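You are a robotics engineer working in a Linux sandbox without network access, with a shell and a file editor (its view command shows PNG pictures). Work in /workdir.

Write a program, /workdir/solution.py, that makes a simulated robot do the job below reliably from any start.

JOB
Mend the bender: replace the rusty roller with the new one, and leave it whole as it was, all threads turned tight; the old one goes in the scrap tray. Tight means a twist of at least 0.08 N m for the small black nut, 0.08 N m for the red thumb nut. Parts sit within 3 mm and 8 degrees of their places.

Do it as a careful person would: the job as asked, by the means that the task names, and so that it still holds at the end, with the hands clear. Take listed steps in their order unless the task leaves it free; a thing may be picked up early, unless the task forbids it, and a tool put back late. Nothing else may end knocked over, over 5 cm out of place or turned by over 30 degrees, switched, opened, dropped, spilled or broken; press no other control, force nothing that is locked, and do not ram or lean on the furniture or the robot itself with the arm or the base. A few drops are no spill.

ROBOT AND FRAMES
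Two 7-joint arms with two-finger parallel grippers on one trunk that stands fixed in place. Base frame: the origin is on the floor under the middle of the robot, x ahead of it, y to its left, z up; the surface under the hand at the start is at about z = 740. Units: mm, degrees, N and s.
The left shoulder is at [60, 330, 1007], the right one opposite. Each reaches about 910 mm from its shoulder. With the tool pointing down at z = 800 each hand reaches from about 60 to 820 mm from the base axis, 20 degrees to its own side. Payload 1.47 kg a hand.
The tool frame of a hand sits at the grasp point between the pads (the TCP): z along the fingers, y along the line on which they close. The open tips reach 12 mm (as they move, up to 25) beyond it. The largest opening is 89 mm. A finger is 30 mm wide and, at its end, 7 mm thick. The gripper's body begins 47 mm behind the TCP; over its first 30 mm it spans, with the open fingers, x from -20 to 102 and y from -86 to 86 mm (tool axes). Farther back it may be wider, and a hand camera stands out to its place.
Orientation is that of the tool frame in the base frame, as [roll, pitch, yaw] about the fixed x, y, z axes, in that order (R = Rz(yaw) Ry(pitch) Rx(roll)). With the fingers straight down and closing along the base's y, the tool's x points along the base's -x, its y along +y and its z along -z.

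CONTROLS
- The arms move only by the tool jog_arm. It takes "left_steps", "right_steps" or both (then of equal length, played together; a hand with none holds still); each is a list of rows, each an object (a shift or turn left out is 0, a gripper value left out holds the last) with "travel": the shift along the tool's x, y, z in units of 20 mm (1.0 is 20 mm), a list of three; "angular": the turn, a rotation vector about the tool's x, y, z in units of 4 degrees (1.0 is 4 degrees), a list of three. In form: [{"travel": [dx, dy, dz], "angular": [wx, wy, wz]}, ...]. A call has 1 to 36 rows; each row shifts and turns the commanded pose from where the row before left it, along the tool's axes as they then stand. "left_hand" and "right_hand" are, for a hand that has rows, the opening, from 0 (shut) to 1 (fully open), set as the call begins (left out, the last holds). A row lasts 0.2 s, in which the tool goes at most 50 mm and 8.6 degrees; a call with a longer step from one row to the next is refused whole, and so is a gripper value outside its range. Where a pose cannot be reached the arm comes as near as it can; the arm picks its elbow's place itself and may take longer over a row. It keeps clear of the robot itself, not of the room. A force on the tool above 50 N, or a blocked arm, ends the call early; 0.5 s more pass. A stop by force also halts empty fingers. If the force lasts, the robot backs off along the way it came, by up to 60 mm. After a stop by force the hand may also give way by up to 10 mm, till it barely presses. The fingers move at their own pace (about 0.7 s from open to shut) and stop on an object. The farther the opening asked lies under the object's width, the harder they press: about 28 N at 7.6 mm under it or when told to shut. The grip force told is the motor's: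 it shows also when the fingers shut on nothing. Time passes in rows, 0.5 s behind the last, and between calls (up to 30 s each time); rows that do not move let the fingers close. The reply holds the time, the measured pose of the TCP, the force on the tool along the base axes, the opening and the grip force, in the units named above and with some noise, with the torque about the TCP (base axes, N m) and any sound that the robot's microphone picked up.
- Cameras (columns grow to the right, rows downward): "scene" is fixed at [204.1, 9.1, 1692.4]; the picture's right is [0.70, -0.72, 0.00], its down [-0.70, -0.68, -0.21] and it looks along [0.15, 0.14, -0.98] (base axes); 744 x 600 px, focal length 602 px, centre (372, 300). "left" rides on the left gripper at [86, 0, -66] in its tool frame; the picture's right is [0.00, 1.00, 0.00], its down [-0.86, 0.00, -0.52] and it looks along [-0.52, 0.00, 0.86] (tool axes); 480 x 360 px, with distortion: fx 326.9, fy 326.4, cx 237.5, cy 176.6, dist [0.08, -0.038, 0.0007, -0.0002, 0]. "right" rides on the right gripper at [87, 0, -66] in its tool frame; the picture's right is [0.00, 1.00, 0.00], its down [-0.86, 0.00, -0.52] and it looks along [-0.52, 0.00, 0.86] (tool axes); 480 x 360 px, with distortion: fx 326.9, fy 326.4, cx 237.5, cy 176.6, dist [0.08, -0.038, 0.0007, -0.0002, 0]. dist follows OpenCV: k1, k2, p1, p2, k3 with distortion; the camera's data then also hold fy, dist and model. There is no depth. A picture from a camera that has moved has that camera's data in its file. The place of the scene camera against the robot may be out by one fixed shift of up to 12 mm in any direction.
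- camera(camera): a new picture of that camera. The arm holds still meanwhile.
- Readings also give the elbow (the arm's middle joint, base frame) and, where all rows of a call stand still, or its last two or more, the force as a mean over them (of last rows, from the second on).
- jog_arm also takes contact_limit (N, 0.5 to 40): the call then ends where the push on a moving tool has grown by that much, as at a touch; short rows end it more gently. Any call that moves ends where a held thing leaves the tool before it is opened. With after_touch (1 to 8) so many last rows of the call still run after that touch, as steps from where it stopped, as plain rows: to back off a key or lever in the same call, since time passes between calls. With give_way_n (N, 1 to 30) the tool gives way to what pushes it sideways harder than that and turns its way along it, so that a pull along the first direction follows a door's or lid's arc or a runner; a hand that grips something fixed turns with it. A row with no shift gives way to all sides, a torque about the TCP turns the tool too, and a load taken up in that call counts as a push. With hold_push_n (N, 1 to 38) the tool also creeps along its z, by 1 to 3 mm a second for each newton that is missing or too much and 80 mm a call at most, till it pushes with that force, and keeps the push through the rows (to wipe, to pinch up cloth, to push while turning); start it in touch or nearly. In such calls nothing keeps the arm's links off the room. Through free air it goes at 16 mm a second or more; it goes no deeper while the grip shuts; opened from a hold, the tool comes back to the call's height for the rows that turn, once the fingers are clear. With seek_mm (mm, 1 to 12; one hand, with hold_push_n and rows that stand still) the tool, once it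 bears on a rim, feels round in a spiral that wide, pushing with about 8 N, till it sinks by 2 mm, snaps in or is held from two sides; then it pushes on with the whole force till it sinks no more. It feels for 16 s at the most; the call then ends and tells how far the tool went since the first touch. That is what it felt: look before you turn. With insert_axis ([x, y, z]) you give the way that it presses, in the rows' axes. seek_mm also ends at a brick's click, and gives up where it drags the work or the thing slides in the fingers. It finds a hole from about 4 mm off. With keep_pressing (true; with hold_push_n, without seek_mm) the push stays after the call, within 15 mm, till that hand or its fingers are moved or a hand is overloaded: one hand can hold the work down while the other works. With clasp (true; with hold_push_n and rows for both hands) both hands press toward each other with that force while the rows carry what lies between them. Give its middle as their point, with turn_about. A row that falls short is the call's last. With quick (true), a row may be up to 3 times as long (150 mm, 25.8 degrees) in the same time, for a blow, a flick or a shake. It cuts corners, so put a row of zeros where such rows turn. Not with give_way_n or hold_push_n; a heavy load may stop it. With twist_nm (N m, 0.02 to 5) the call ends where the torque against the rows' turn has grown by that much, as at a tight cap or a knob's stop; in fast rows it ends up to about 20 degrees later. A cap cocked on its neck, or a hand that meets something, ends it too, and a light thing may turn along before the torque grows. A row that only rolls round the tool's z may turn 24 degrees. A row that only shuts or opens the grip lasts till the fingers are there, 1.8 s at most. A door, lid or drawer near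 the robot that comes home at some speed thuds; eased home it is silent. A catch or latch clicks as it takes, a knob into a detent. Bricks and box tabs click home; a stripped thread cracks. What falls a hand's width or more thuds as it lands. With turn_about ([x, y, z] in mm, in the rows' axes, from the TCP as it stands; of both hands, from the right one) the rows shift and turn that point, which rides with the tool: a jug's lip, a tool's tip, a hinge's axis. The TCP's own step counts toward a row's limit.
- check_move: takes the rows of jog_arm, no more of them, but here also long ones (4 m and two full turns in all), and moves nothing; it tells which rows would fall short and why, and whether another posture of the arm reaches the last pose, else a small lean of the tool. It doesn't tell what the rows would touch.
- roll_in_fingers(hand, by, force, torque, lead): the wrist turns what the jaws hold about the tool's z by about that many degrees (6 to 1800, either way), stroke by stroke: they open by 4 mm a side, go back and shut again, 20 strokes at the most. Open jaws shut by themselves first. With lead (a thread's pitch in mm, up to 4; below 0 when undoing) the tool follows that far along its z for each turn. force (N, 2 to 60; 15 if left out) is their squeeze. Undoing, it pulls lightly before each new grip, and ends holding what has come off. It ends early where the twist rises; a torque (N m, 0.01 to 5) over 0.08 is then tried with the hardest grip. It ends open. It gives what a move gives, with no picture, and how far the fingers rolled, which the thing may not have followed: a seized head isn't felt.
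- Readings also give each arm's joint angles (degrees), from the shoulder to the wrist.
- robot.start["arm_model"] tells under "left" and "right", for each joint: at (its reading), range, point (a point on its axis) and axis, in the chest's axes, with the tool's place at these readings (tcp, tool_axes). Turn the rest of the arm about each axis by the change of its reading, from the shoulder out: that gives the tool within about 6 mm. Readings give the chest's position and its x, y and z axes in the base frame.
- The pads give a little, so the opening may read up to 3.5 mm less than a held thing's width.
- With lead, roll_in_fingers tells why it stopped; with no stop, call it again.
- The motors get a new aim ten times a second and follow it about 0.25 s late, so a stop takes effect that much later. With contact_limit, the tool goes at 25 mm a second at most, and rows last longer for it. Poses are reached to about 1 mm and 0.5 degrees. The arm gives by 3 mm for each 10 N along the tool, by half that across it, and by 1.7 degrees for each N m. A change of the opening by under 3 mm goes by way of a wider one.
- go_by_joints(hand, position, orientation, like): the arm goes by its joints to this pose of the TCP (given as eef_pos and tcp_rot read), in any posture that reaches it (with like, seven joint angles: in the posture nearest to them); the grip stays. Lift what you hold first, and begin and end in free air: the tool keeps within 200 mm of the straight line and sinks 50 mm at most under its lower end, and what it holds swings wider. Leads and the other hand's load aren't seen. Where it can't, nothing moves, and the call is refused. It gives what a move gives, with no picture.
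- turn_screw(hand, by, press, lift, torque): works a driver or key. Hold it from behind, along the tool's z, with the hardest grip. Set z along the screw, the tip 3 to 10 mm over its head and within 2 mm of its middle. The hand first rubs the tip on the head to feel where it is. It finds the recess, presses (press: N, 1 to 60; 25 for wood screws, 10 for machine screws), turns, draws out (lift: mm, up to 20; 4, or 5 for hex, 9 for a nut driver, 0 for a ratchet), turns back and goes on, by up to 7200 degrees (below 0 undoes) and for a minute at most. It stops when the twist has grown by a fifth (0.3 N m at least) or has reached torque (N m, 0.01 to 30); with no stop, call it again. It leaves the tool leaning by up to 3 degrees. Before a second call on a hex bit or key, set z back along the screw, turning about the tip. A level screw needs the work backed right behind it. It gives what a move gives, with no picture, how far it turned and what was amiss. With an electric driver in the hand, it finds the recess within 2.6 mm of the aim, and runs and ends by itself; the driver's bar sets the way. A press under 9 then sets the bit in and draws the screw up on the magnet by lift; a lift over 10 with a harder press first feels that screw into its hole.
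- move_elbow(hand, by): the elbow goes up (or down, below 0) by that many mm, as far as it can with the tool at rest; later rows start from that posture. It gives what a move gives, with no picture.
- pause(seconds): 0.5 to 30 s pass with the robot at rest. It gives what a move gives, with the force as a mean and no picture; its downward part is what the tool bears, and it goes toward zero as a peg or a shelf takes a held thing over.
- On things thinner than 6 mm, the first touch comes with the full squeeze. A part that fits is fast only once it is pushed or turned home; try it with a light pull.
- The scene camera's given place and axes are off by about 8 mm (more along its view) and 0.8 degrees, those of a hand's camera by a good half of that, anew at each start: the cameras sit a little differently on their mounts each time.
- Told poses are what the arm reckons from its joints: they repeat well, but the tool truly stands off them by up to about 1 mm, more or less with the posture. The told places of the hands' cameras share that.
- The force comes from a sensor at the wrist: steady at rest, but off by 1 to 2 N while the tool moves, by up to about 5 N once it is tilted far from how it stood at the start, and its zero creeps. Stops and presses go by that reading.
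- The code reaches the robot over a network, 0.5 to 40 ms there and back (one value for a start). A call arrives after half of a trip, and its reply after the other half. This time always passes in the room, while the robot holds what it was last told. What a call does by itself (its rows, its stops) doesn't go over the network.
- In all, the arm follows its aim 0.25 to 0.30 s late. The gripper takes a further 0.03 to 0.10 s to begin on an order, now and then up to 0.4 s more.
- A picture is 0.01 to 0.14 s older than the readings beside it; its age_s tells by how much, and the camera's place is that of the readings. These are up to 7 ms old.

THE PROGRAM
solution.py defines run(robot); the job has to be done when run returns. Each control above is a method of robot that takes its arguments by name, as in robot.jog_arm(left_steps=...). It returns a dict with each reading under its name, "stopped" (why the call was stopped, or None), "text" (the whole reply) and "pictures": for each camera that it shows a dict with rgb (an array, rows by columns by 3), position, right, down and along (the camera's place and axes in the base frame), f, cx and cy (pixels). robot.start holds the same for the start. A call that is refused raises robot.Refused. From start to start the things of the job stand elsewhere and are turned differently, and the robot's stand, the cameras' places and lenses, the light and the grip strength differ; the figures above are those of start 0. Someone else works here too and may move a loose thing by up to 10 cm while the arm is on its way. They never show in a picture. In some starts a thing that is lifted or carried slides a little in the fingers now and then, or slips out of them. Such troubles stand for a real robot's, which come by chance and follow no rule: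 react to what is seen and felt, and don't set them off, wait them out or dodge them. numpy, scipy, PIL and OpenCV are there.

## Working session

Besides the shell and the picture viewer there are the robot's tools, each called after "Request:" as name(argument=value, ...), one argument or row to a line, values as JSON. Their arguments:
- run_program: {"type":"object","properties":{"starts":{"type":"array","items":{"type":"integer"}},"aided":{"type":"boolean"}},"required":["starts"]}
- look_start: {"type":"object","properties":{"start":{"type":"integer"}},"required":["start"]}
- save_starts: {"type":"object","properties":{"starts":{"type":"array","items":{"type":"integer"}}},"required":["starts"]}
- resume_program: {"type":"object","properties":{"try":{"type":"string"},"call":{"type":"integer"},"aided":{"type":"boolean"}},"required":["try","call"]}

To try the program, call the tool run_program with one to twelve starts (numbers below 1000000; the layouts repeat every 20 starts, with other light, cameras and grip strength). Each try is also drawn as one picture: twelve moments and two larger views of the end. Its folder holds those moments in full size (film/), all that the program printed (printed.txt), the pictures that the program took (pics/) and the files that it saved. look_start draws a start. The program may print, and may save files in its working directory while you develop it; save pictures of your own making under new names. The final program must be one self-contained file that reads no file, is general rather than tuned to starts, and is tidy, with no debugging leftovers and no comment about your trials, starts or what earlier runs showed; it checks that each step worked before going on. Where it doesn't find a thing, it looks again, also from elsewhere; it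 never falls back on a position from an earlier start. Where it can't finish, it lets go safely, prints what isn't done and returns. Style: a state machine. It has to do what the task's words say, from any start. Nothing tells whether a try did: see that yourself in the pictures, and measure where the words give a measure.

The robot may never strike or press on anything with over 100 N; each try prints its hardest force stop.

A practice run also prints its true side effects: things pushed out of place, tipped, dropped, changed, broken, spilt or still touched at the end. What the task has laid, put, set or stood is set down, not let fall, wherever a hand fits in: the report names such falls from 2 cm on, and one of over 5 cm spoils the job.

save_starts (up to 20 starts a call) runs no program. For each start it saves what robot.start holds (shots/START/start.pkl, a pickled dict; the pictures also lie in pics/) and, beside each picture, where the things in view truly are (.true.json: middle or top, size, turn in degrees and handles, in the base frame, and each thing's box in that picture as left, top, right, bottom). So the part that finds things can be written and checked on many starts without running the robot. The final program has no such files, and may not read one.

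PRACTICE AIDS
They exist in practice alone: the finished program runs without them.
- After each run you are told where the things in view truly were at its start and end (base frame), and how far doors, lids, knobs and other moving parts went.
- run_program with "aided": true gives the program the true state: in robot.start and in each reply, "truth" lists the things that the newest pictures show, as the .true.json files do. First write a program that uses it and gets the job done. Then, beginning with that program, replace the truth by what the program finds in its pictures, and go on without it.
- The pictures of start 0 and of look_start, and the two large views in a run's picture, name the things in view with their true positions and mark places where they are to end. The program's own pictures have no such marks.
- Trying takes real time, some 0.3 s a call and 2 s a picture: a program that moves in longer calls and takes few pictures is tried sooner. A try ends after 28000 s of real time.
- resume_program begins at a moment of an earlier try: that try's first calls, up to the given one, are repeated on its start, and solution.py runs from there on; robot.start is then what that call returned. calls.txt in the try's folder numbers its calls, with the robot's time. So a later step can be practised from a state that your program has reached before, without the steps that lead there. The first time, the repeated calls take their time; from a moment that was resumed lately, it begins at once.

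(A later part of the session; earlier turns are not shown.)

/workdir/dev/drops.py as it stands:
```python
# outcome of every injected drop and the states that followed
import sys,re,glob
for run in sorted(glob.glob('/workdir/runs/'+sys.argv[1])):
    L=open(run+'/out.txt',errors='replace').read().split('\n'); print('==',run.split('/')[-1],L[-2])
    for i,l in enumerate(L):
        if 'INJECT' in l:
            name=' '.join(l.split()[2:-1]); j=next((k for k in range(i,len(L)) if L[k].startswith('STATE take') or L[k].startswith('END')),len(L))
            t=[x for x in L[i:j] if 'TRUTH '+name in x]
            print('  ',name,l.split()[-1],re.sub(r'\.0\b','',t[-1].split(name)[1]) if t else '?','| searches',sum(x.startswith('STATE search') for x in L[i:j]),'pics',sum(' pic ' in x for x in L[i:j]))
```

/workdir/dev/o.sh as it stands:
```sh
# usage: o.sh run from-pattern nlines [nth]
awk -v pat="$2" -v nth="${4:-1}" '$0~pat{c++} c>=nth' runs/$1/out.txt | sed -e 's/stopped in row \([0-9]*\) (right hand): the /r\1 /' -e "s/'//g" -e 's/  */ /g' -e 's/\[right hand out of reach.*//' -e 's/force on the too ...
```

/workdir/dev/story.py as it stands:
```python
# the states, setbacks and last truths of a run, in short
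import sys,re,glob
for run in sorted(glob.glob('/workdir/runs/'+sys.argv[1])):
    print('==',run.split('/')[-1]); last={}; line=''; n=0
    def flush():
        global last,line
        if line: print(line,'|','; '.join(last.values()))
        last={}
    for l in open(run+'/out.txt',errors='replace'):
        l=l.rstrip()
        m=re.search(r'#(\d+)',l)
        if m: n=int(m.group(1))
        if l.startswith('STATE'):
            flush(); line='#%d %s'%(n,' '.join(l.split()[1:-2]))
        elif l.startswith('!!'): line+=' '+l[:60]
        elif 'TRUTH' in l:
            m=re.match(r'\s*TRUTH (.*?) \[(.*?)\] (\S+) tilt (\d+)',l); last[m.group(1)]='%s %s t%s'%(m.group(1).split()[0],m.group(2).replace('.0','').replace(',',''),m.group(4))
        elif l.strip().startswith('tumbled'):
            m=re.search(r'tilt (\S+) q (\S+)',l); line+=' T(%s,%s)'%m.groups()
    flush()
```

Request:
run_program(
  starts=[29,21,27,31,34,35,37,23,28,22,25,30],
  aided=true,
)

```text
start 29: the program ran to its end; ended at 900 s after 405 calls; force stops 0; side effects: none; picture: runs/029_start29/film.png
truly, at the start (base frame, mm): new roller middle [333.0, -187.0, 758.0], turned 58.0 degrees; brass guide roller middle [376.0, 53.0, 767.0], turned -90.0 degrees; brass guide roller middle [376.0, -13.0, 767.0], turned -90.0 degrees; crank middle [353.0, -15.0, 805.0], turned -90.0 degrees; white spacer middle [353.0, 20.0, 802.0], turned -90.0 degrees; small black nut middle [376.0, 53.0, 779.0], turned -90.0 degrees; small black nut middle [376.0, -13.0, 779.0], turned -90.0 degrees; red thumb nut middle [353.0, 20.0, 813.0], turned -90.0 degrees; rusty roller middle [353.0, 20.0, 778.0], turned -90.0 degrees; scrap top [307.0, 208.0, 744.0], turned -121.0 degrees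; bender leaflet middle [621.0, 116.0, 873.0], turned -91.0 degrees; scrap tray middle [307.0, 208.0, 754.0], turned -121.0 degrees; pick carton middle [353.0, -290.0, 749.0], turned -82.0 degrees; knob carton middle [433.0, -300.0, 752.0], turned -96.0 degrees; wax tin middle [273.0, -300.0, 749.0], turned -90.0 degrees; pickup carton middle [518.0, -290.0, 753.0], turned -86.0 degrees
truly, at the end (base frame, mm): new roller middle [353.0, 20.0, 778.0], turned 90.0 degrees; brass guide roller middle [376.0, 53.0, 767.0], turned -90.0 degrees; brass guide roller middle [376.0, -13.0, 767.0], turned -90.0 degrees; crank middle [353.0, -15.0, 805.0], turned -91.0 degrees; white spacer middle [353.0, 20.0, 802.0], turned 167.0 degrees; small black nut middle [376.0, 53.0, 779.0], turned -90.0 degrees; small black nut middle [376.0, -13.0, 779.0], turned -90.0 degrees; red thumb nut middle [353.0, 20.0, 813.0], turned -1.0 degrees; rusty roller middle [307.0, 208.0, 762.0], turned -115.0 degrees; scrap top [307.0, 208.0, 744.0], turned -121.0 degrees; scrap tray middle [307.0, 208.0, 754.0], turned -121.0 degrees; bender leaflet middle [621.0, 116.0, 873.0], turned -91.0 degrees
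truly, parts that move: blue card box inner wall turns from 90 (shut) to 0 (open) degrees: 0 at the start, 0 to 0 on the way, 0 at the end; blue card box wall top turns from 90 (shut) to 0 (open) degrees: 0 at the start, 0 to 0 on the way, 0 at the end
put_aside: the held thing left the tool
put_on: the held thing left the tool
put_on: stopped in row 9 (right hand): the held thing left the tool
The bender is mended and the rusty roller is in the scrap tray.

start 21: the program ran to its end; ended at 1242 s after 696 calls; force stops 0; side effects: none; picture: runs/029_start21/film.png
truly, at the start (base frame, mm): new roller middle [438.0, 119.0, 758.0], turned 168.0 degrees; brass guide roller middle [376.0, 53.0, 767.0], turned -90.0 degrees; brass guide roller middle [376.0, -13.0, 767.0], turned -90.0 degrees; crank middle [353.0, -15.0, 805.0], turned -90.0 degrees; white spacer middle [353.0, 20.0, 802.0], turned -90.0 degrees; small black nut middle [376.0, 53.0, 779.0], turned -90.0 degrees; small black nut middle [376.0, -13.0, 779.0], turned -90.0 degrees; red thumb nut middle [353.0, 20.0, 813.0], turned -90.0 degrees; rusty roller middle [353.0, 20.0, 778.0], turned -90.0 degrees; scrap top [307.0, 247.0, 744.0], turned -60.0 degrees; bender leaflet middle [592.0, 130.0, 873.0], turned -91.0 degrees; scrap tray middle [307.0, 247.0, 754.0], turned -60.0 degrees; pick carton middle [353.0, -290.0, 749.0], turned -82.0 degrees; knob carton middle [433.0, -300.0, 752.0], turned -96.0 degrees; pickup carton middle [518.0, -290.0, 753.0], turned -86.0 degrees; wax tin middle [273.0, -300.0, 749.0], turned -90.0 degrees
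truly, at the end (base frame, mm): new roller middle [458.0, 93.0, 755.0], turned 7.0 degrees; brass guide roller middle [376.0, 53.0, 767.0], turned -90.0 degrees; brass guide roller middle [376.0, -13.0, 767.0], turned -90.0 degrees; crank middle [351.0, -136.0, 760.0], turned -90.0 degrees; white spacer middle [231.0, -213.0, 745.0], turned -165.0 degrees; small black nut middle [376.0, 53.0, 779.0], turned -90.0 degrees; small black nut middle [376.0, -13.0, 779.0], turned -90.0 degrees; red thumb nut middle [447.0, 9.0, 746.0], turned -61.0 degrees; rusty roller middle [307.0, 247.0, 762.0], turned -113.0 degrees; scrap top [307.0, 247.0, 744.0], turned -60.0 degrees; bender leaflet middle [592.0, 130.0, 873.0], turned -91.0 degrees; scrap tray middle [307.0, 247.0, 754.0], turned -60.0 degrees; pickup carton middle [518.0, -290.0, 753.0], turned -86.0 degrees; knob carton middle [433.0, -300.0, 752.0], turned -96.0 degrees; pick carton middle [353.0, -290.0, 749.0], turned -82.0 degrees; wax tin middle [273.0, -300.0, 749.0], turned -90.0 degrees
truly, parts that move: blue card box inner wall turns from 90 (shut) to 0 (open) degrees: 0 at the start, 0 to 0 on the way, 0 at the end; blue card box wall top turns from 90 (shut) to 0 (open) degrees: 0 at the start, 0 to 0 on the way, 0 at the end
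put_aside: the held thing left the tool
take: the fingers did not get round the white spacer
scrap: the held thing left the tool
put_on: the held thing left the tool
search: the new roller is not to be seen
Not done: the new roller is not on the post; the crank is not on the post; the white spacer is not on the post

start 27: the program ran to its end; ended at 1035 s after 697 calls; force stops 0; side effects: none; picture: runs/029_start27/film.png
truly, at the start (base frame, mm): new roller middle [310.0, 130.0, 758.0], turned -6.0 degrees; brass guide roller middle [376.0, 53.0, 767.0], turned -90.0 degrees; brass guide roller middle [376.0, -13.0, 767.0], turned -90.0 degrees; crank middle [353.0, -15.0, 805.0], turned -90.0 degrees; white spacer middle [353.0, 20.0, 802.0], turned -90.0 degrees; small black nut middle [376.0, 53.0, 779.0], turned -90.0 degrees; small black nut middle [376.0, -13.0, 779.0], turned -90.0 degrees; red thumb nut middle [353.0, 20.0, 813.0], turned -90.0 degrees; rusty roller middle [353.0, 20.0, 778.0], turned -90.0 degrees; scrap top [304.0, 251.0, 744.0], turned -124.0 degrees; bender leaflet middle [581.0, 146.0, 873.0], turned -92.0 degrees; knob carton middle [433.0, -300.0, 752.0], turned -96.0 degrees; pickup carton middle [518.0, -290.0, 753.0], turned -86.0 degrees; scrap tray middle [304.0, 251.0, 754.0], turned -124.0 degrees; pick carton middle [353.0, -290.0, 749.0], turned -82.0 degrees; wax tin middle [273.0, -300.0, 749.0], turned -90.0 degrees
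truly, at the end (base frame, mm): new roller middle [310.0, 130.0, 758.0], turned -6.0 degrees; brass guide roller middle [376.0, 53.0, 767.0], turned -90.0 degrees; brass guide roller middle [376.0, -13.0, 767.0], turned -90.0 degrees; crank middle [353.0, -15.0, 805.0], turned -90.0 degrees; white spacer middle [353.0, 20.0, 802.0], turned 61.0 degrees; small black nut middle [376.0, 53.0, 779.0], turned -90.0 degrees; small black nut middle [376.0, -13.0, 779.0], turned -90.0 degrees; red thumb nut middle [397.0, 22.0, 766.0], turned 32.0 degrees; rusty roller middle [353.0, 20.0, 778.0], turned -90.0 degrees; scrap top [304.0, 251.0, 744.0], turned -124.0 degrees; bender leaflet middle [581.0, 146.0, 873.0], turned -92.0 degrees; scrap tray middle [304.0, 251.0, 754.0], turned -124.0 degrees; pick carton middle [353.0, -290.0, 749.0], turned -82.0 degrees; knob carton middle [433.0, -300.0, 752.0], turned -96.0 degrees; pickup carton middle [518.0, -290.0, 753.0], turned -86.0 degrees; wax tin middle [273.0, -300.0, 749.0], turned -90.0 degrees
truly, parts that move: blue card box inner wall turns from 90 (shut) to 0 (open) degrees: 0 at the start, 0 to 0 on the way, 0 at the end; blue card box wall top turns from 90 (shut) to 0 (open) degrees: 0 at the start, 0 to 0 on the way, 0 at the end
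put_aside: the held thing left the tool
take: the fingers did not get round the red thumb nut
Not done: the new roller is not on the post; the red thumb nut is not on the post; the rusty roller is not in

start 31: the program ran to its end; ended at 987 s after 377 calls; force stops 0; side effects: none; picture: runs/029_start31/film.png
truly, at the start (base frame, mm): new roller middle [483.0, 112.0, 758.0], turned 29.0 degrees; brass guide roller middle [376.0, 53.0, 767.0], turned -90.0 degrees; brass guide roller middle [376.0, -13.0, 767.0], turned -90.0 degrees; crank middle [353.0, -15.0, 805.0], turned -90.0 degrees; white spacer middle [353.0, 20.0, 802.0], turned -90.0 degrees; small black nut middle [376.0, 53.0, 779.0], turned -90.0 degrees; small black nut middle [376.0, -13.0, 779.0], turned -90.0 degrees; red thumb nut middle [353.0, 20.0, 813.0], turned -90.0 degrees; rusty roller middle [353.0, 20.0, 778.0], turned -90.0 degrees; scrap top [360.0, 246.0, 744.0], turned -82.0 degrees; scrap tray middle [360.0, 246.0, 754.0], turned -82.0 degrees; knob carton middle [433.0, -300.0, 752.0], turned -96.0 degrees; pickup carton middle [518.0, -290.0, 753.0], turned -86.0 degrees; pick carton middle [353.0, -290.0, 749.0], turned -82.0 degrees; bender leaflet middle [668.0, 95.0, 873.0], turned -101.0 degrees; wax tin middle [273.0, -300.0, 749.0], turned -90.0 degrees
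truly, at the end (base frame, mm): new roller middle [483.0, 112.0, 758.0], turned 29.0 degrees; brass guide roller middle [376.0, 53.0, 767.0], turned -90.0 degrees; brass guide roller middle [376.0, -13.0, 767.0], turned -90.0 degrees; crank middle [472.0, -51.0, 760.0], turned -90.0 degrees; white spacer middle [447.0, 19.0, 745.0], turned 112.0 degrees; small black nut middle [376.0, 53.0, 779.0], turned -90.0 degrees; small black nut middle [376.0, -13.0, 779.0], turned -90.0 degrees; red thumb nut middle [485.0, 21.0, 746.0], turned 14.0 degrees; rusty roller middle [359.0, 30.0, 826.0], turned -85.0 degrees; scrap top [360.0, 246.0, 744.0], turned -82.0 degrees; scrap tray middle [360.0, 246.0, 754.0], turned -82.0 degrees; bender leaflet middle [668.0, 95.0, 873.0], turned -101.0 degrees; pick carton middle [353.0, -290.0, 749.0], turned -82.0 degrees; knob carton middle [433.0, -300.0, 752.0], turned -96.0 degrees; wax tin middle [273.0, -300.0, 749.0], turned -90.0 degrees; pickup carton middle [518.0, -290.0, 753.0], turned -86.0 degrees
truly, parts that move: blue card box inner wall turns from 90 (shut) to 0 (open) degrees: 0 at the start, 0 to 0 on the way, 0 at the end; blue card box wall top turns from 90 (shut) to 0 (open) degrees: 0 at the start, 0 to 0 on the way, 0 at the end
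put_aside: the held thing left the tool
lift: the held thing left the tool
scrap: the held thing left the tool
search: the rusty roller is not to be seen
Not done: the new roller is not on the post; the crank is not on the post; the white spacer is not on the post

start 34: the program ran to its end; ended at 773 s after 398 calls; force stops 0; side effects: none; picture: runs/029_start34/film.png
truly, at the start (base frame, mm): new roller middle [462.0, 109.0, 758.0], turned 123.0 degrees; brass guide roller middle [376.0, 53.0, 767.0], turned -90.0 degrees; brass guide roller middle [376.0, -13.0, 767.0], turned -90.0 degrees; crank middle [353.0, -14.0, 805.0], turned -90.0 degrees; white spacer middle [353.0, 20.0, 802.0], turned -90.0 degrees; small black nut middle [376.0, 53.0, 779.0], turned -90.0 degrees; small black nut middle [376.0, -13.0, 779.0], turned -90.0 degrees; red thumb nut middle [353.0, 20.0, 813.0], turned -90.0 degrees; rusty roller middle [353.0, 20.0, 778.0], turned -90.0 degrees; scrap top [372.0, 269.0, 744.0], turned -61.0 degrees; knob carton middle [433.0, -300.0, 752.0], turned -96.0 degrees; pickup carton middle [518.0, -290.0, 753.0], turned -86.0 degrees; pick carton middle [353.0, -290.0, 749.0], turned -82.0 degrees; wax tin middle [273.0, -300.0, 749.0], turned -90.0 degrees; scrap tray middle [372.0, 269.0, 754.0], turned -61.0 degrees; blue card box inner wall middle [403.0, -421.0, 741.0], turned to 0.0 degrees (shut 90.0, open 0.0)
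truly, at the end (base frame, mm): new roller middle [460.0, 20.0, 758.0], turned 90.0 degrees; brass guide roller middle [376.0, 53.0, 767.0], turned -90.0 degrees; brass guide roller middle [376.0, -13.0, 767.0], turned -90.0 degrees; crank middle [353.0, -15.0, 805.0], turned -90.0 degrees; white spacer middle [353.0, 20.0, 802.0], turned 0.0 degrees; small black nut middle [376.0, 53.0, 779.0], turned -90.0 degrees; small black nut middle [376.0, -13.0, 779.0], turned -90.0 degrees; red thumb nut middle [385.0, 23.0, 774.0], turned 79.0 degrees; rusty roller middle [353.0, 20.0, 778.0], turned -90.0 degrees; scrap top [372.0, 269.0, 744.0], turned -61.0 degrees; scrap tray middle [372.0, 269.0, 754.0], turned -61.0 degrees; bender leaflet middle [651.0, 166.0, 873.0], turned -100.0 degrees; pick carton middle [353.0, -290.0, 749.0], turned -82.0 degrees; knob carton middle [433.0, -300.0, 752.0], turned -96.0 degrees; pickup carton middle [518.0, -290.0, 753.0], turned -86.0 degrees
truly, parts that move: blue card box inner wall turns from 90 (shut) to 0 (open) degrees: 0 at the start, 0 to 0 on the way, 0 at the end; blue card box wall top turns from 90 (shut) to 0 (open) degrees: 0 at the start, 0 to 0 on the way, 0 at the end; blue card box front wall turns from 90 (shut) to 0 (open) degrees: -0 at the start, -0 to -0 on the way, -0 at the end; blue card box left front ear turns from 90 (shut) to 0 (open) degrees: -0 at the start, -0 to -0 on the way, -0 at the end
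put_aside: the held thing left the tool
take: the fingers did not get round the red thumb nut
take: the arm fell short
Not done: the new roller is not on the post; the red thumb nut is not on the post; the rusty roller is not in

start 35: the program ran to its end; ended at 1132 s after 543 calls; force stops 0; side effects: none; picture: runs/029_start35/film.png
truly, at the start (base frame, mm): new roller middle [717.0, -107.0, 758.0], turned -160.0 degrees; brass guide roller middle [576.0, 53.0, 767.0], turned -90.0 degrees; brass guide roller middle [576.0, -13.0, 767.0], turned -90.0 degrees; crank middle [553.0, -14.0, 805.0], turned -90.0 degrees; white spacer middle [553.0, 20.0, 802.0], turned -90.0 degrees; small black nut middle [576.0, 53.0, 779.0], turned -90.0 degrees; small black nut middle [576.0, -13.0, 779.0], turned -90.0 degrees; red thumb nut middle [553.0, 20.0, 813.0], turned -90.0 degrees; rusty roller middle [553.0, 20.0, 778.0], turned -90.0 degrees; scrap top [614.0, 260.0, 744.0], turned -87.0 degrees; scrap tray middle [614.0, 260.0, 754.0], turned -87.0 degrees; wax tin middle [473.0, -300.0, 749.0], turned -90.0 degrees; pick carton middle [553.0, -290.0, 749.0], turned -82.0 degrees
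truly, at the end (base frame, mm): new roller middle [717.0, -107.0, 758.0], turned -160.0 degrees; brass guide roller middle [576.0, 53.0, 767.0], turned -90.0 degrees; brass guide roller middle [576.0, -13.0, 767.0], turned -90.0 degrees; crank middle [505.0, -132.0, 760.0], turned -45.0 degrees; white spacer middle [591.0, -124.0, 745.0], turned 152.0 degrees; small black nut middle [576.0, 53.0, 779.0], turned -90.0 degrees; small black nut middle [576.0, -13.0, 779.0], turned -90.0 degrees; red thumb nut middle [557.0, -125.0, 746.0], turned -45.0 degrees; rusty roller middle [610.0, 76.0, 774.0], turned -140.0 degrees; scrap top [614.0, 260.0, 744.0], turned -87.0 degrees; bender leaflet middle [869.0, 75.0, 873.0], turned -86.0 degrees; scrap tray middle [614.0, 260.0, 754.0], turned -87.0 degrees
lift: the held thing left the tool
scrap: the held thing left the tool
take: the fingers did not get round the rusty roller
make_room: the hand cannot get at the rusty roller
Not done: the new roller is not on the post; the crank is not on the post; the white spacer is not on the post

start 37: the program ran to its end; ended at 763 s after 331 calls; force stops 0; side effects: none; picture: runs/029_start37/film.png
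truly, at the start (base frame, mm): new roller middle [585.0, -165.0, 758.0], turned 118.0 degrees; brass guide roller middle [576.0, 53.0, 767.0], turned -90.0 degrees; brass guide roller middle [576.0, -13.0, 767.0], turned -90.0 degrees; crank middle [553.0, -14.0, 805.0], turned -90.0 degrees; white spacer middle [553.0, 20.0, 802.0], turned -90.0 degrees; small black nut middle [576.0, 53.0, 779.0], turned -90.0 degrees; small black nut middle [576.0, -13.0, 779.0], turned -90.0 degrees; red thumb nut middle [553.0, 20.0, 813.0], turned -90.0 degrees; rusty roller middle [553.0, 20.0, 778.0], turned -90.0 degrees; scrap top [494.0, 241.0, 744.0], turned -120.0 degrees; wax tin middle [473.0, -300.0, 749.0], turned -90.0 degrees; scrap tray middle [494.0, 241.0, 754.0], turned -120.0 degrees; pick carton middle [553.0, -290.0, 749.0], turned -82.0 degrees; knob carton middle [633.0, -300.0, 752.0], turned -96.0 degrees
truly, at the end (base frame, mm): new roller middle [553.0, 20.0, 778.0], turned 91.0 degrees; brass guide roller middle [576.0, 53.0, 767.0], turned -90.0 degrees; brass guide roller middle [576.0, -13.0, 767.0], turned -90.0 degrees; crank middle [553.0, -14.0, 805.0], turned -90.0 degrees; white spacer middle [553.0, 20.0, 802.0], turned 41.0 degrees; small black nut middle [576.0, 53.0, 779.0], turned -90.0 degrees; small black nut middle [576.0, -13.0, 779.0], turned -90.0 degrees; red thumb nut middle [553.0, 20.0, 813.0], turned -1.0 degrees; rusty roller middle [492.0, 241.0, 762.0], turned -77.0 degrees; scrap top [494.0, 241.0, 744.0], turned -120.0 degrees; bender leaflet middle [783.0, 132.0, 873.0], turned -90.0 degrees; scrap tray middle [494.0, 241.0, 754.0], turned -120.0 degrees
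truly, parts that move: blue card box inner wall turns from 90 (shut) to 0 (open) degrees: 0 at the start, 0 to 0 on the way, 0 at the end; blue card box wall top turns from 90 (shut) to 0 (open) degrees: 0 at the start, 0 to 0 on the way, 0 at the end; blue card box front wall turns from 90 (shut) to 0 (open) degrees: -0 at the start, -0 to -0 on the way, -0 at the end; blue card box right front ear turns from 90 (shut) to 0 (open) degrees: -0 at the start, -0 to -0 on the way, -0 at the end
put_aside: the held thing left the tool
start_thread: the thumb nut slides over its thread, so it is face down
The bender is mended and the rusty roller is in the scrap tray.

start 23: the program ran to its end; ended at 733 s after 322 calls; force stops 0; side effects: none; picture: runs/029_start23/film.png
truly, at the start (base frame, mm): new roller middle [255.0, -102.0, 758.0], turned 53.0 degrees; brass guide roller middle [376.0, 153.0, 767.0], turned -90.0 degrees; brass guide roller middle [376.0, 87.0, 767.0], turned -90.0 degrees; crank middle [353.0, 85.0, 805.0], turned -90.0 degrees; white spacer middle [353.0, 120.0, 802.0], turned -90.0 degrees; small black nut middle [376.0, 153.0, 779.0], turned -90.0 degrees; small black nut middle [376.0, 87.0, 779.0], turned -90.0 degrees; red thumb nut middle [353.0, 120.0, 813.0], turned -90.0 degrees; rusty roller middle [353.0, 120.0, 778.0], turned -90.0 degrees; scrap top [353.0, 367.0, 744.0], turned -73.0 degrees; scrap tray middle [353.0, 367.0, 754.0], turned -73.0 degrees; pickup carton middle [518.0, -190.0, 753.0], turned -86.0 degrees; knob carton middle [433.0, -200.0, 752.0], turned -96.0 degrees; pick carton middle [353.0, -190.0, 749.0], turned -82.0 degrees; bender leaflet middle [656.0, 227.0, 873.0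], turned -92.0 degrees; wax tin middle [273.0, -200.0, 749.0], turned -90.0 degrees
truly, at the end (base frame, mm): new roller middle [353.0, 120.0, 778.0], turned 90.0 degrees; brass guide roller middle [376.0, 153.0, 767.0], turned -90.0 degrees; brass guide roller middle [376.0, 87.0, 767.0], turned -90.0 degrees; crank middle [353.0, 85.0, 805.0], turned -90.0 degrees; white spacer middle [353.0, 120.0, 802.0], turned 109.0 degrees; small black nut middle [376.0, 153.0, 779.0], turned -90.0 degrees; small black nut middle [376.0, 87.0, 779.0], turned -90.0 degrees; red thumb nut middle [353.0, 120.0, 813.0], turned -1.0 degrees; rusty roller middle [352.0, 366.0, 762.0], turned -112.0 degrees; scrap top [353.0, 367.0, 744.0], turned -73.0 degrees; scrap tray middle [353.0, 367.0, 754.0], turned -73.0 degrees; bender leaflet middle [656.0, 227.0, 873.0], turned -92.0 degrees
truly, parts that move: blue card box inner wall turns from 90 (shut) to 0 (open) degrees: 0 at the start, 0 to 0 on the way, 0 at the end; blue card box right front ear turns from 90 (shut) to 0 (open) degrees: -0 at the start, -0 to -0 on the way, -0 at the end; blue card box wall top turns from 90 (shut) to 0 (open) degrees: 0 at the start, 0 to 0 on the way, 0 at the end; blue card box front wall turns from 90 (shut) to 0 (open) degrees: -0 at the start, -0 to -0 on the way, -0 at the end
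put_on: the held thing left the tool
The bender is mended and the rusty roller is in the scrap tray.

start 28: the program ran to its end; ended at 811 s after 387 calls; force stops 0; side effects: none; picture: runs/029_start28/film.png
truly, at the start (base frame, mm): new roller middle [251.0, 5.0, 758.0], turned 173.0 degrees; brass guide roller middle [376.0, 53.0, 767.0], turned -90.0 degrees; brass guide roller middle [376.0, -13.0, 767.0], turned -90.0 degrees; crank middle [353.0, -14.0, 805.0], turned -90.0 degrees; white spacer middle [353.0, 20.0, 802.0], turned -90.0 degrees; small black nut middle [376.0, 53.0, 779.0], turned -90.0 degrees; small black nut middle [376.0, -13.0, 779.0], turned -90.0 degrees; red thumb nut middle [353.0, 20.0, 813.0], turned -90.0 degrees; rusty roller middle [353.0, 20.0, 778.0], turned -90.0 degrees; scrap top [380.0, 206.0, 744.0], turned -101.0 degrees; scrap tray middle [380.0, 206.0, 754.0], turned -101.0 degrees; bender leaflet middle [654.0, 21.0, 873.0], turned -87.0 degrees; pick carton middle [353.0, -290.0, 749.0], turned -82.0 degrees; knob carton middle [433.0, -300.0, 752.0], turned -96.0 degrees; pickup carton middle [518.0, -290.0, 753.0], turned -86.0 degrees
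truly, at the end (base frame, mm): new roller middle [353.0, 20.0, 778.0], turned -180.0 degrees; brass guide roller middle [376.0, 53.0, 767.0], turned -90.0 degrees; brass guide roller middle [376.0, -13.0, 767.0], turned -90.0 degrees; crank middle [353.0, -14.0, 805.0], turned -90.0 degrees; white spacer middle [353.0, 20.0, 802.0], turned -143.0 degrees; small black nut middle [376.0, 53.0, 779.0], turned -90.0 degrees; small black nut middle [376.0, -13.0, 779.0], turned -90.0 degrees; red thumb nut middle [353.0, 20.0, 813.0], turned -1.0 degrees; rusty roller middle [379.0, 206.0, 762.0], turned -120.0 degrees; scrap top [380.0, 206.0, 744.0], turned -101.0 degrees; scrap tray middle [380.0, 206.0, 754.0], turned -101.0 degrees; bender leaflet middle [654.0, 21.0, 873.0], turned -87.0 degrees
put_aside: the held thing left the tool
lift: the held thing left the tool
put_on: the held thing left the tool
put_on: the red thumb nut has slid in the fingers
The bender is mended and the rusty roller is in the scrap tray.

start 22: the program ran to its end; ended at 847 s after 486 calls; force stops 0; side effects: none; picture: runs/029_start22/film.png
truly, at the start (base frame, mm): new roller middle [536.0, -17.0, 758.0], turned 98.0 degrees; brass guide roller middle [426.0, 103.0, 767.0], turned -90.0 degrees; brass guide roller middle [426.0, 37.0, 767.0], turned -90.0 degrees; crank middle [403.0, 35.0, 805.0], turned -90.0 degrees; white spacer middle [403.0, 70.0, 802.0], turned -90.0 degrees; small black nut middle [426.0, 103.0, 779.0], turned -90.0 degrees; small black nut middle [426.0, 37.0, 779.0], turned -90.0 degrees; red thumb nut middle [403.0, 70.0, 813.0], turned -90.0 degrees; rusty roller middle [403.0, 70.0, 778.0], turned -90.0 degrees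; scrap top [329.0, 254.0, 744.0], turned -68.0 degrees; knob carton middle [483.0, -250.0, 752.0], turned -96.0 degrees; pick carton middle [403.0, -240.0, 749.0], turned -82.0 degrees; pickup carton middle [568.0, -240.0, 753.0], turned -86.0 degrees; wax tin middle [323.0, -250.0, 749.0], turned -90.0 degrees; bender leaflet middle [703.0, 129.0, 873.0], turned -94.0 degrees; scrap tray middle [329.0, 254.0, 754.0], turned -68.0 degrees
truly, at the end (base frame, mm): new roller middle [536.0, -17.0, 758.0], turned 98.0 degrees; brass guide roller middle [426.0, 103.0, 767.0], turned -90.0 degrees; brass guide roller middle [426.0, 37.0, 767.0], turned -90.0 degrees; crank middle [470.0, -73.0, 760.0], turned -45.0 degrees; white spacer middle [401.0, -64.0, 745.0], turned -102.0 degrees; small black nut middle [426.0, 103.0, 779.0], turned -90.0 degrees; small black nut middle [426.0, 37.0, 779.0], turned -90.0 degrees; red thumb nut middle [521.0, 68.0, 746.0], turned 0.0 degrees; rusty roller middle [528.0, 128.0, 756.0], turned 53.0 degrees; scrap top [329.0, 254.0, 744.0], turned -68.0 degrees; bender leaflet middle [703.0, 129.0, 873.0], turned -94.0 degrees; scrap tray middle [329.0, 254.0, 754.0], turned -68.0 degrees; pickup carton middle [568.0, -240.0, 753.0], turned -86.0 degrees; knob carton middle [483.0, -250.0, 752.0], turned -96.0 degrees; pick carton middle [403.0, -240.0, 749.0], turned -82.0 degrees; wax tin middle [323.0, -250.0, 749.0], turned -90.0 degrees
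truly, parts that move: blue card box inner wall turns from 90 (shut) to 0 (open) degrees: 0 at the start, 0 to 0 on the way, 0 at the end; blue card box wall top turns from 90 (shut) to 0 (open) degrees: 0 at the start, 0 to 0 on the way, 0 at the end
scrap: the held thing left the tool
Not done: the new roller is not on the post; the crank is not on the post; the white spacer is not on the post

start 25: the program ran to its end; ended at 1050 s after 705 calls; force stops 0; side effects: none; picture: runs/029_start25/film.png
truly, at the start (base frame, mm): new roller middle [322.0, -108.0, 758.0], turned 178.0 degrees; brass guide roller middle [376.0, 53.0, 767.0], turned -90.0 degrees; brass guide roller middle [376.0, -13.0, 767.0], turned -90.0 degrees; crank middle [353.0, -15.0, 805.0], turned -90.0 degrees; white spacer middle [353.0, 20.0, 802.0], turned -90.0 degrees; small black nut middle [376.0, 53.0, 779.0], turned -90.0 degrees; small black nut middle [376.0, -13.0, 779.0], turned -90.0 degrees; red thumb nut middle [353.0, 20.0, 813.0], turned -90.0 degrees; rusty roller middle [353.0, 20.0, 778.0], turned -90.0 degrees; scrap top [403.0, 243.0, 744.0], turned -111.0 degrees; scrap tray middle [403.0, 243.0, 754.0], turned -111.0 degrees; pick carton middle [353.0, -290.0, 749.0], turned -82.0 degrees; knob carton middle [433.0, -300.0, 752.0], turned -96.0 degrees; wax tin middle [273.0, -300.0, 749.0], turned -90.0 degrees; bender leaflet middle [638.0, 4.0, 873.0], turned -104.0 degrees; pickup carton middle [518.0, -290.0, 753.0], turned -86.0 degrees
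truly, at the end (base frame, mm): brass guide roller middle [376.0, 53.0, 767.0], turned -92.0 degrees; brass guide roller middle [376.0, -13.0, 767.0], turned -90.0 degrees; crank middle [353.0, -15.0, 805.0], turned -90.0 degrees; white spacer middle [353.0, 20.0, 802.0], turned 147.0 degrees; small black nut middle [376.0, 53.0, 779.0], turned -90.0 degrees; small black nut middle [376.0, -13.0, 779.0], turned -90.0 degrees; red thumb nut middle [396.0, 23.0, 766.0], turned 0.0 degrees; rusty roller middle [402.0, 244.0, 762.0], turned -121.0 degrees; scrap top [403.0, 243.0, 744.0], turned -111.0 degrees; bender leaflet middle [638.0, 4.0, 873.0], turned -104.0 degrees; scrap tray middle [403.0, 243.0, 754.0], turned -111.0 degrees; pickup carton middle [518.0, -290.0, 753.0], turned -86.0 degrees
truly, parts that move: blue card box inner wall turns from 90 (shut) to 0 (open) degrees: 0 at the start, 0 to 0 on the way, 0 at the end; blue card box wall top turns from 90 (shut) to 0 (open) degrees: 0 at the start, 0 to 0 on the way, 0 at the end
lift: the held thing left the tool
put_on: the held thing left the tool
put_aside: the held thing left the tool
take: the fingers did not get round the red thumb nut
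Not done: the red thumb nut is not on the post; the thumb nut is not tight

start 30: the program ran to its end; ended at 939 s after 450 calls; force stops 0; side effects: none; picture: runs/029_start30/film.png
truly, at the start (base frame, mm): new roller middle [553.0, 51.0, 758.0], turned -75.0 degrees; brass guide roller middle [476.0, 53.0, 767.0], turned -90.0 degrees; brass guide roller middle [476.0, -13.0, 767.0], turned -90.0 degrees; crank middle [453.0, -14.0, 805.0], turned -90.0 degrees; white spacer middle [453.0, 20.0, 802.0], turned -90.0 degrees; small black nut middle [476.0, 53.0, 779.0], turned -90.0 degrees; small black nut middle [476.0, -13.0, 779.0], turned -90.0 degrees; red thumb nut middle [453.0, 20.0, 813.0], turned -90.0 degrees; rusty roller middle [453.0, 20.0, 778.0], turned -90.0 degrees; scrap top [456.0, 249.0, 744.0], turned -109.0 degrees; pick carton middle [453.0, -290.0, 749.0], turned -82.0 degrees; wax tin middle [373.0, -300.0, 749.0], turned -90.0 degrees; knob carton middle [533.0, -300.0, 752.0], turned -96.0 degrees; scrap tray middle [456.0, 249.0, 754.0], turned -109.0 degrees; pickup carton middle [618.0, -290.0, 753.0], turned -86.0 degrees; blue card box inner wall middle [503.0, -421.0, 741.0], turned to 0.0 degrees (shut 90.0, open 0.0)
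truly, at the end (base frame, mm): new roller middle [453.0, 20.0, 778.0], turned -90.0 degrees; brass guide roller middle [476.0, 53.0, 767.0], turned -91.0 degrees; brass guide roller middle [476.0, -13.0, 767.0], turned -90.0 degrees; crank middle [453.0, -14.0, 805.0], turned -91.0 degrees; white spacer middle [453.0, 20.0, 802.0], turned 176.0 degrees; small black nut middle [476.0, 53.0, 779.0], turned -90.0 degrees; small black nut middle [476.0, -13.0, 779.0], turned -90.0 degrees; red thumb nut middle [453.0, 20.0, 813.0], turned -91.0 degrees; rusty roller middle [456.0, 249.0, 762.0], turned 56.0 degrees; scrap top [456.0, 249.0, 744.0], turned -109.0 degrees; scrap tray middle [456.0, 249.0, 754.0], turned -109.0 degrees; bender leaflet middle [719.0, 161.0, 873.0], turned -98.0 degrees
truly, parts that move: blue card box inner wall turns from 90 (shut) to 0 (open) degrees: 0 at the start, 0 to 0 on the way, 0 at the end; blue card box wall top turns from 90 (shut) to 0 (open) degrees: 0 at the start, 0 to 0 on the way, 0 at the end
put_aside: the held thing left the tool
scrap: the held thing left the tool
put_on: the held thing left the tool
The bender is mended and the rusty roller is in the scrap tray.
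```

```bash
cd /workdir; for s in 22 21 31 35; do echo == $s; python3 dev/story.py 029_start$s | cut -c1-200 | awk '/INJECT/{n=NR} {l[NR]=$0} END{for(i=n;i<=NR;i++)print l[i]}' | awk '{k=$2 $3 $6 $7; if (c[k]++<3) print}' | head -14; done; sh dev/o.sh 029_start27 "STATE take red" 200 | grep -E "STATE|TOUCH|TRUTH|settle|!!" | head -30
```

```text
== 22
#121 scrap rusty roller !! INJECT rusty roller scrap !! scrap: the held thing left the tool | rusty 380 97 779 t90
#125 recover rusty roller | 
#129 search rusty roller T(116.4,0.34) T(87.5,0.43) | 
#152 take rusty roller | 
#159 lift rusty roller | rusty 379 97 791 t90
#160 put_aside rusty roller | rusty 528 128 756 t115
#170 search rusty roller T(89.3,0.33) T(45.1,0.21) T(91.0,0.23) T(116.0,0.45) | 
#209 take rusty roller | 
#210 make_room rusty roller | 
#210 take red thumb nut | 
#217 lift red thumb nut | red 508 69 759 t0
#218 put_aside red thumb nut | red 522 68 747 t0
#228 take rusty roller | 
#229 make_room rusty roller | 
== 21
#392 put_on new roller !! INJECT new roller put_on !! put_on: the held thing left the tool | new 458 93 755 t120
#396 recover new roller | 
#400 search new roller T(120.6,0.19) T(120.5,0.33) T(93.0,0.10) !! search: the new roller is not to be seen | 
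#448 recover new roller | 
#451 search new roller T(119.6,0.14) T(122.3,0.17) T(117.2,0.40) | 
#489 search red thumb nut | 
#501 take new roller | 
#501 make_room new roller | 
#501 take red thumb nut | 
#508 lift red thumb nut | red 450 23 758 t0
#509 put_aside red thumb nut | red 448 9 747 t0
#519 take new roller | 
#519 make_room new roller | 
#519 take red thumb nut | 
== 31
#161 scrap rusty roller !! INJECT rusty roller scrap !! scrap: the held thing left the tool | rusty 359 30 826 t46
#164 recover rusty roller | 
#168 search rusty roller T(45.5,0.07) T(87.2,0.05) T(89.6,0.00) T(115.4,0.18) T(89.6,0.13) !! search: the rusty roller is not to be seen | 
#228 recover rusty roller | 
#231 search rusty roller T(44.3,0.06) T(119.6,0.00) T(4.6,0.00) T(93.1,0.05) T(44.7,0.22) T(86.6,0.12) !! search: the rusty roller is not to be seen | 
#297 recover rusty roller | 
#300 search rusty roller T(91.2,0.02) T(44.1,0.20) T(89.8,0.01) T(46.5,0.00) T(92.1,0.04) T(114.7,0.20) T(91.1,0.19) | 
#372 give_up rusty roller !! Not done: the new roller is not on the post; the crank is | 
== 35
#147 scrap rusty roller !! INJECT rusty roller scrap !! scrap: the held thing left the tool | rusty 610 76 774 t122
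#162 recover rusty roller | 
#166 search rusty roller T(122.7,0.55) | 
#177 take rusty roller !! take: the fingers did not get round the rusty roller | 
#184 recover rusty roller | 
#188 search rusty roller T(122.6,0.57) | 
#199 take rusty roller | 
#200 make_room rusty roller !! make_room: the hand cannot get at the rusty roller | 
#200 recover rusty roller | 
#203 take rusty roller !! take: the fingers did not get round the rusty roller | 
#213 search rusty roller T(122.6,0.57) | 
#224 take rusty roller !! take: the fingers did not get round the rusty roller | 
#538 give_up rusty roller !! Not done: the new roller is not on the post; the crank is | 
STATE take red thumb nut cpu 17
 settle red thumb nut [397.35 21.91 759.8 ] yaw 0.0 tilt 0.0 q 1.00
!! take: the fingers did not get round the red thumb nut
STATE recover red thumb nut cpu 18
STATE search red thumb nut cpu 18
 settle red thumb nut [397.48 21.97 759.8 ] yaw 0.0 tilt 0.0 q 0.94
 settle red thumb nut [397.97 21.87 759.8 ] yaw 0.0 tilt 0.0 q 0.92
STATE take red thumb nut cpu 19
 settle red thumb nut [384.65 24.83 759.8 ] yaw 0.0 tilt 0.0 q 0.00
STATE search red thumb nut cpu 19
 settle red thumb nut [397.51 22.13 759.8 ] yaw 0.0 tilt 0.0 q 0.89
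 settle red thumb nut [398.04 21.84 759.8 ] yaw 0.0 tilt 0.0 q 0.83
STATE take red thumb nut cpu 19
 settle red thumb nut [388.93 24.45 759.8 ] yaw 0.0 tilt 0.0 q 0.00
STATE search red thumb nut cpu 20
 settle red thumb nut [397.59 21.94 759.8 ] yaw 0.0 tilt 0.0 q 0.89
 settle red thumb nut [397.89 22.08 759.8 ] yaw 0.0 tilt 0.0 q 0.87
STATE take red thumb nut cpu 20
 settle red thumb nut [386.98 25.21 759.8 ] yaw 0.0 tilt 0.0 q 0.00
STATE search red thumb nut cpu 20
 settle red thumb nut [397.36 21.94 759.8 ] yaw 0.0 tilt 0.0 q 0.90
 settle red thumb nut [398.07 22.21 759.8 ] yaw 0.0 tilt 0.0 q 0.85
STATE take red thumb nut cpu 21
 settle red thumb nut [387.1 25.23 759.8 ] yaw 0.0 tilt 0.0 q 0.00
STATE search red thumb nut cpu 21
 settle red thumb nut [397.71 21.7 759.8 ] yaw 0.0 tilt 0.0 q 0.97
 settle red thumb nut [398.02 22.18 759.8 ] yaw 0.0 tilt 0.0 q 0.90
STATE take red thumb nut cpu 22
 settle red thumb nut [383.16 24.74 759.8 ] yaw 0.0 tilt 0.0 q 0.00
STATE search red thumb nut cpu 22
```

```bash
cd /workdir && sh dev/o.sh 029_start27 "STATE take red" 14; sh dev/o.sh 029_start27 "STATE take red" 8 2; sh dev/o.sh 029_start25 "STATE take red" 300 2 | grep -E "TOUCH|!!|settle.* 0.[0-2]" | head; python3 dev/drops.py 2>&1 | tail -12 | cut -c1-200
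```

```text
STATE take red thumb nut cpu 17
 #85 jog_ 18 t298 [ 394.9 22.3 834.7 -179.4 0. 30. ] F [-0.4, 0.3, -0.5] Mz -0.03 op 37.7 J7 99.9 {right_hand: np.float64(0.42)} 
 #86 pic 18
 settle red thumb nut [397.35 21.91 759.8 ] yaw 0.0 tilt 0.0 q 1.00
 #87 jog_ 1 t299 [ 394. 21.7 829.6 -179.4 0. 30. ] F [-0.5, 0.1, -0.3] Mz -0.01 op 37.7 J7 101.1 
 #88 jog_ 10 t301 [ 395.4 22.1 793.3 -179.7 0.2 30. ] F [1.0, -1.9, 2.4] Mz -0.03 op 37.7 J7 108.5 {contact_limit: 5} 
 #89 jog_ 1 t302 [ 395.6 22. 793. -179.9 0.1 29.9] F [1.2, -1.1, 2.7] Mz -0.05 op 37.7 J7 108.3 {right_hand: 0.42} 
!! take: the fingers did not get round the red thumb nut
STATE recover red thumb nut cpu 18
 #90 jog_ 18 t306 [ 393.8 22.1 860.5 -179.6 -0.1 29.8] F [-0.4, 0.2, -0.5] Mz -0.01 op 37.7 J7 94.3 {contact_limit: 10} 
 #91 jog_ 11 t309 [ 394.3 22.8 1075. -179.5 -0.1 29.8] F [-0.5, 0.6, -0.6] Mz -0.05 op 37.7 J7 69.5 
 #92 go_b 0 t312 [ 369. -18.8 1111.6 -115.2 -1.6 0.2] F [0.2, 0.0, -0.1] Mz 0.0 op 37.7 J7 -19.8 
STATE search red thumb nut cpu 18
 #94 jog_ 1 t314 [ 368.9 -18.6 1111.7 -115.2 -1.6 0.2] F [0.1, 0.0, -0.2] Mz -0.01 op 88.7 J7 -19.7 {right_hand: 1.0} 
STATE take red thumb nut cpu 19
 #112 jog_ 12 t332 [394.5 21.2 834.3 0.5 0.2 -28.1] F [-0.4, 0.4, -0.5] Mz -0.02 op 36.0 J7 -81.4 {right_hand: np.float64(0.41)} 
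 #113 pic 24
 settle red thumb nut [384.65 24.83 759.8 ] yaw 0.0 tilt 0.0 q 0.00
STATE search red thumb nut cpu 19
 #115 jog_ 2 t334 [394. 21. 889.6 0.5 0.2 -28.1] F [-0.1, 0.3, -0.4] Mz -0.02 op 36.0 J7 -93.9 
 #116 jog_ 1 t335 [395.1 21.7 890. 0.5 0.2 -28.1] F [-0.5, 0.0, -0.4] Mz -0.01 op 88.4 J7 -93.8 {right_hand: 1.0} 
 #118 jog_ 28 t341 [ 359. 21.8 939.4 -180.1 0.2 30.9] F [-0.3, 0.2, -0.5] Mz -0.02 op 88.4 J7 81.8 
 settle red thumb nut [394.97 21.94 758.8 ] yaw 0.0 tilt 0.0 q 0.95
!! take: the fingers did not get round the red thumb nut
 settle red thumb nut [395.26 21.86 758.8 ] yaw 0.0 tilt 0.0 q 0.93
 settle red thumb nut [395.1 22.11 758.8 ] yaw 0.0 tilt 0.0 q 0.86
 settle red thumb nut [382.6 24.61 758.8 ] yaw 0.0 tilt 0.0 q 0.00
 settle red thumb nut [395.28 21.77 758.8 ] yaw 0.0 tilt 0.0 q 0.92
 settle red thumb nut [395.25 22.06 758.8 ] yaw 0.0 tilt 0.0 q 0.84
 settle red thumb nut [383.3 25.27 758.8 ] yaw 0.0 tilt 0.0 q 0.00
 settle red thumb nut [395.15 21.83 758.8 ] yaw 0.0 tilt 0.0 q 0.89
 settle red thumb nut [395.34 21.96 758.8 ] yaw 0.0 tilt 0.0 q 0.80
Traceback (most recent call last):
  File "/workdir/dev/drops.py", line 3, in <module>
    for run in sorted(glob.glob('/workdir/runs/'+sys.argv[1])):
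                                                 ~~~~~~~~^^^
IndexError: list index out of range
```

```bash
cd /workdir && for f in runs/0[12]*/out.txt; do awk -v f=$f '/^STATE/{st=$0} /INJECT/{inj=NR} /left the tool/ && /jog_/ && NR-inj>12 {print f, st; print prev; print; n=NR} {if($0~/jog_/)prev=$0}' $f; done | sed -e 's/  */ /g' -e 's/F \[.*op/op/' -e 's/(right hand): the held thing left the tool.*//' | cut -c1-130 | head -60
```

```text
runs/018_start3/out.txt STATE lift rusty roller cpu 14
 #110 jog_ 1 t321 [353.4 119.4 812.9 -89.6 -0. -0. ] op 14.1 J7 -29.6 {'right_hand': 0.0} 
 #112 jog_ 14 t325 [353.7 119.6 881.8 -89.6 -0. -0. ] opped in row 14 
runs/018_start6/out.txt STATE put_on crank cpu 16
 #166 jog_ 2 t401 [471.3 56.2 828.2 -90.3 -0. -0.1] op 0.0 J7 -40.3 
 #167 jog_ 8 t402 [467.1 59.1 829. -90.2 -0. 0.1] opped in row 2 
runs/025_start16/out.txt STATE scrap rusty roller cpu 58
 #196 jog_ 5 t476 [372. -87.7 887.1 -90.9 -0.1 0.2] op 14.1 J7 -54.6 
 #197 jog_ 20 t479 [ 366.2 120.9 887.6 -104.4 0.1 0.2] opped in row 13 
runs/025_start16/out.txt STATE put_aside rusty roller cpu 68
 #222 jog_ 4 t515 [ 262.5 97.6 862. -134.7 -0.1 -30.2] op 30.3 J7 19.4 
 #223 jog_ 12 t516 [ 287. 86.3 862.1 -134.8 -0.3 -30.2] opped in row 3 
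runs/028_start6/out.txt STATE scrap rusty roller cpu 18
 #177 jog_ 2 t423 [485.9 4.8 839.8 -62.1 -0.2 -0.1] op 14.4 J7 -67.1 
 #178 jog_ 18 t424 [473.8 38. 841. -67.9 -0.1 0.1] opped in row 4 
runs/029_start29/out.txt STATE put_on crank cpu 70
 #286 jog_ 4 t584 [ 376.1 -123.6 845.6 -90.1 0.1 -0. ] op 26.1 J7 -57.0 
 #287 jog_ 9 t586 [353.7 0.7 859.9 -90.1 -0. 0. ] opped in row 9 
```

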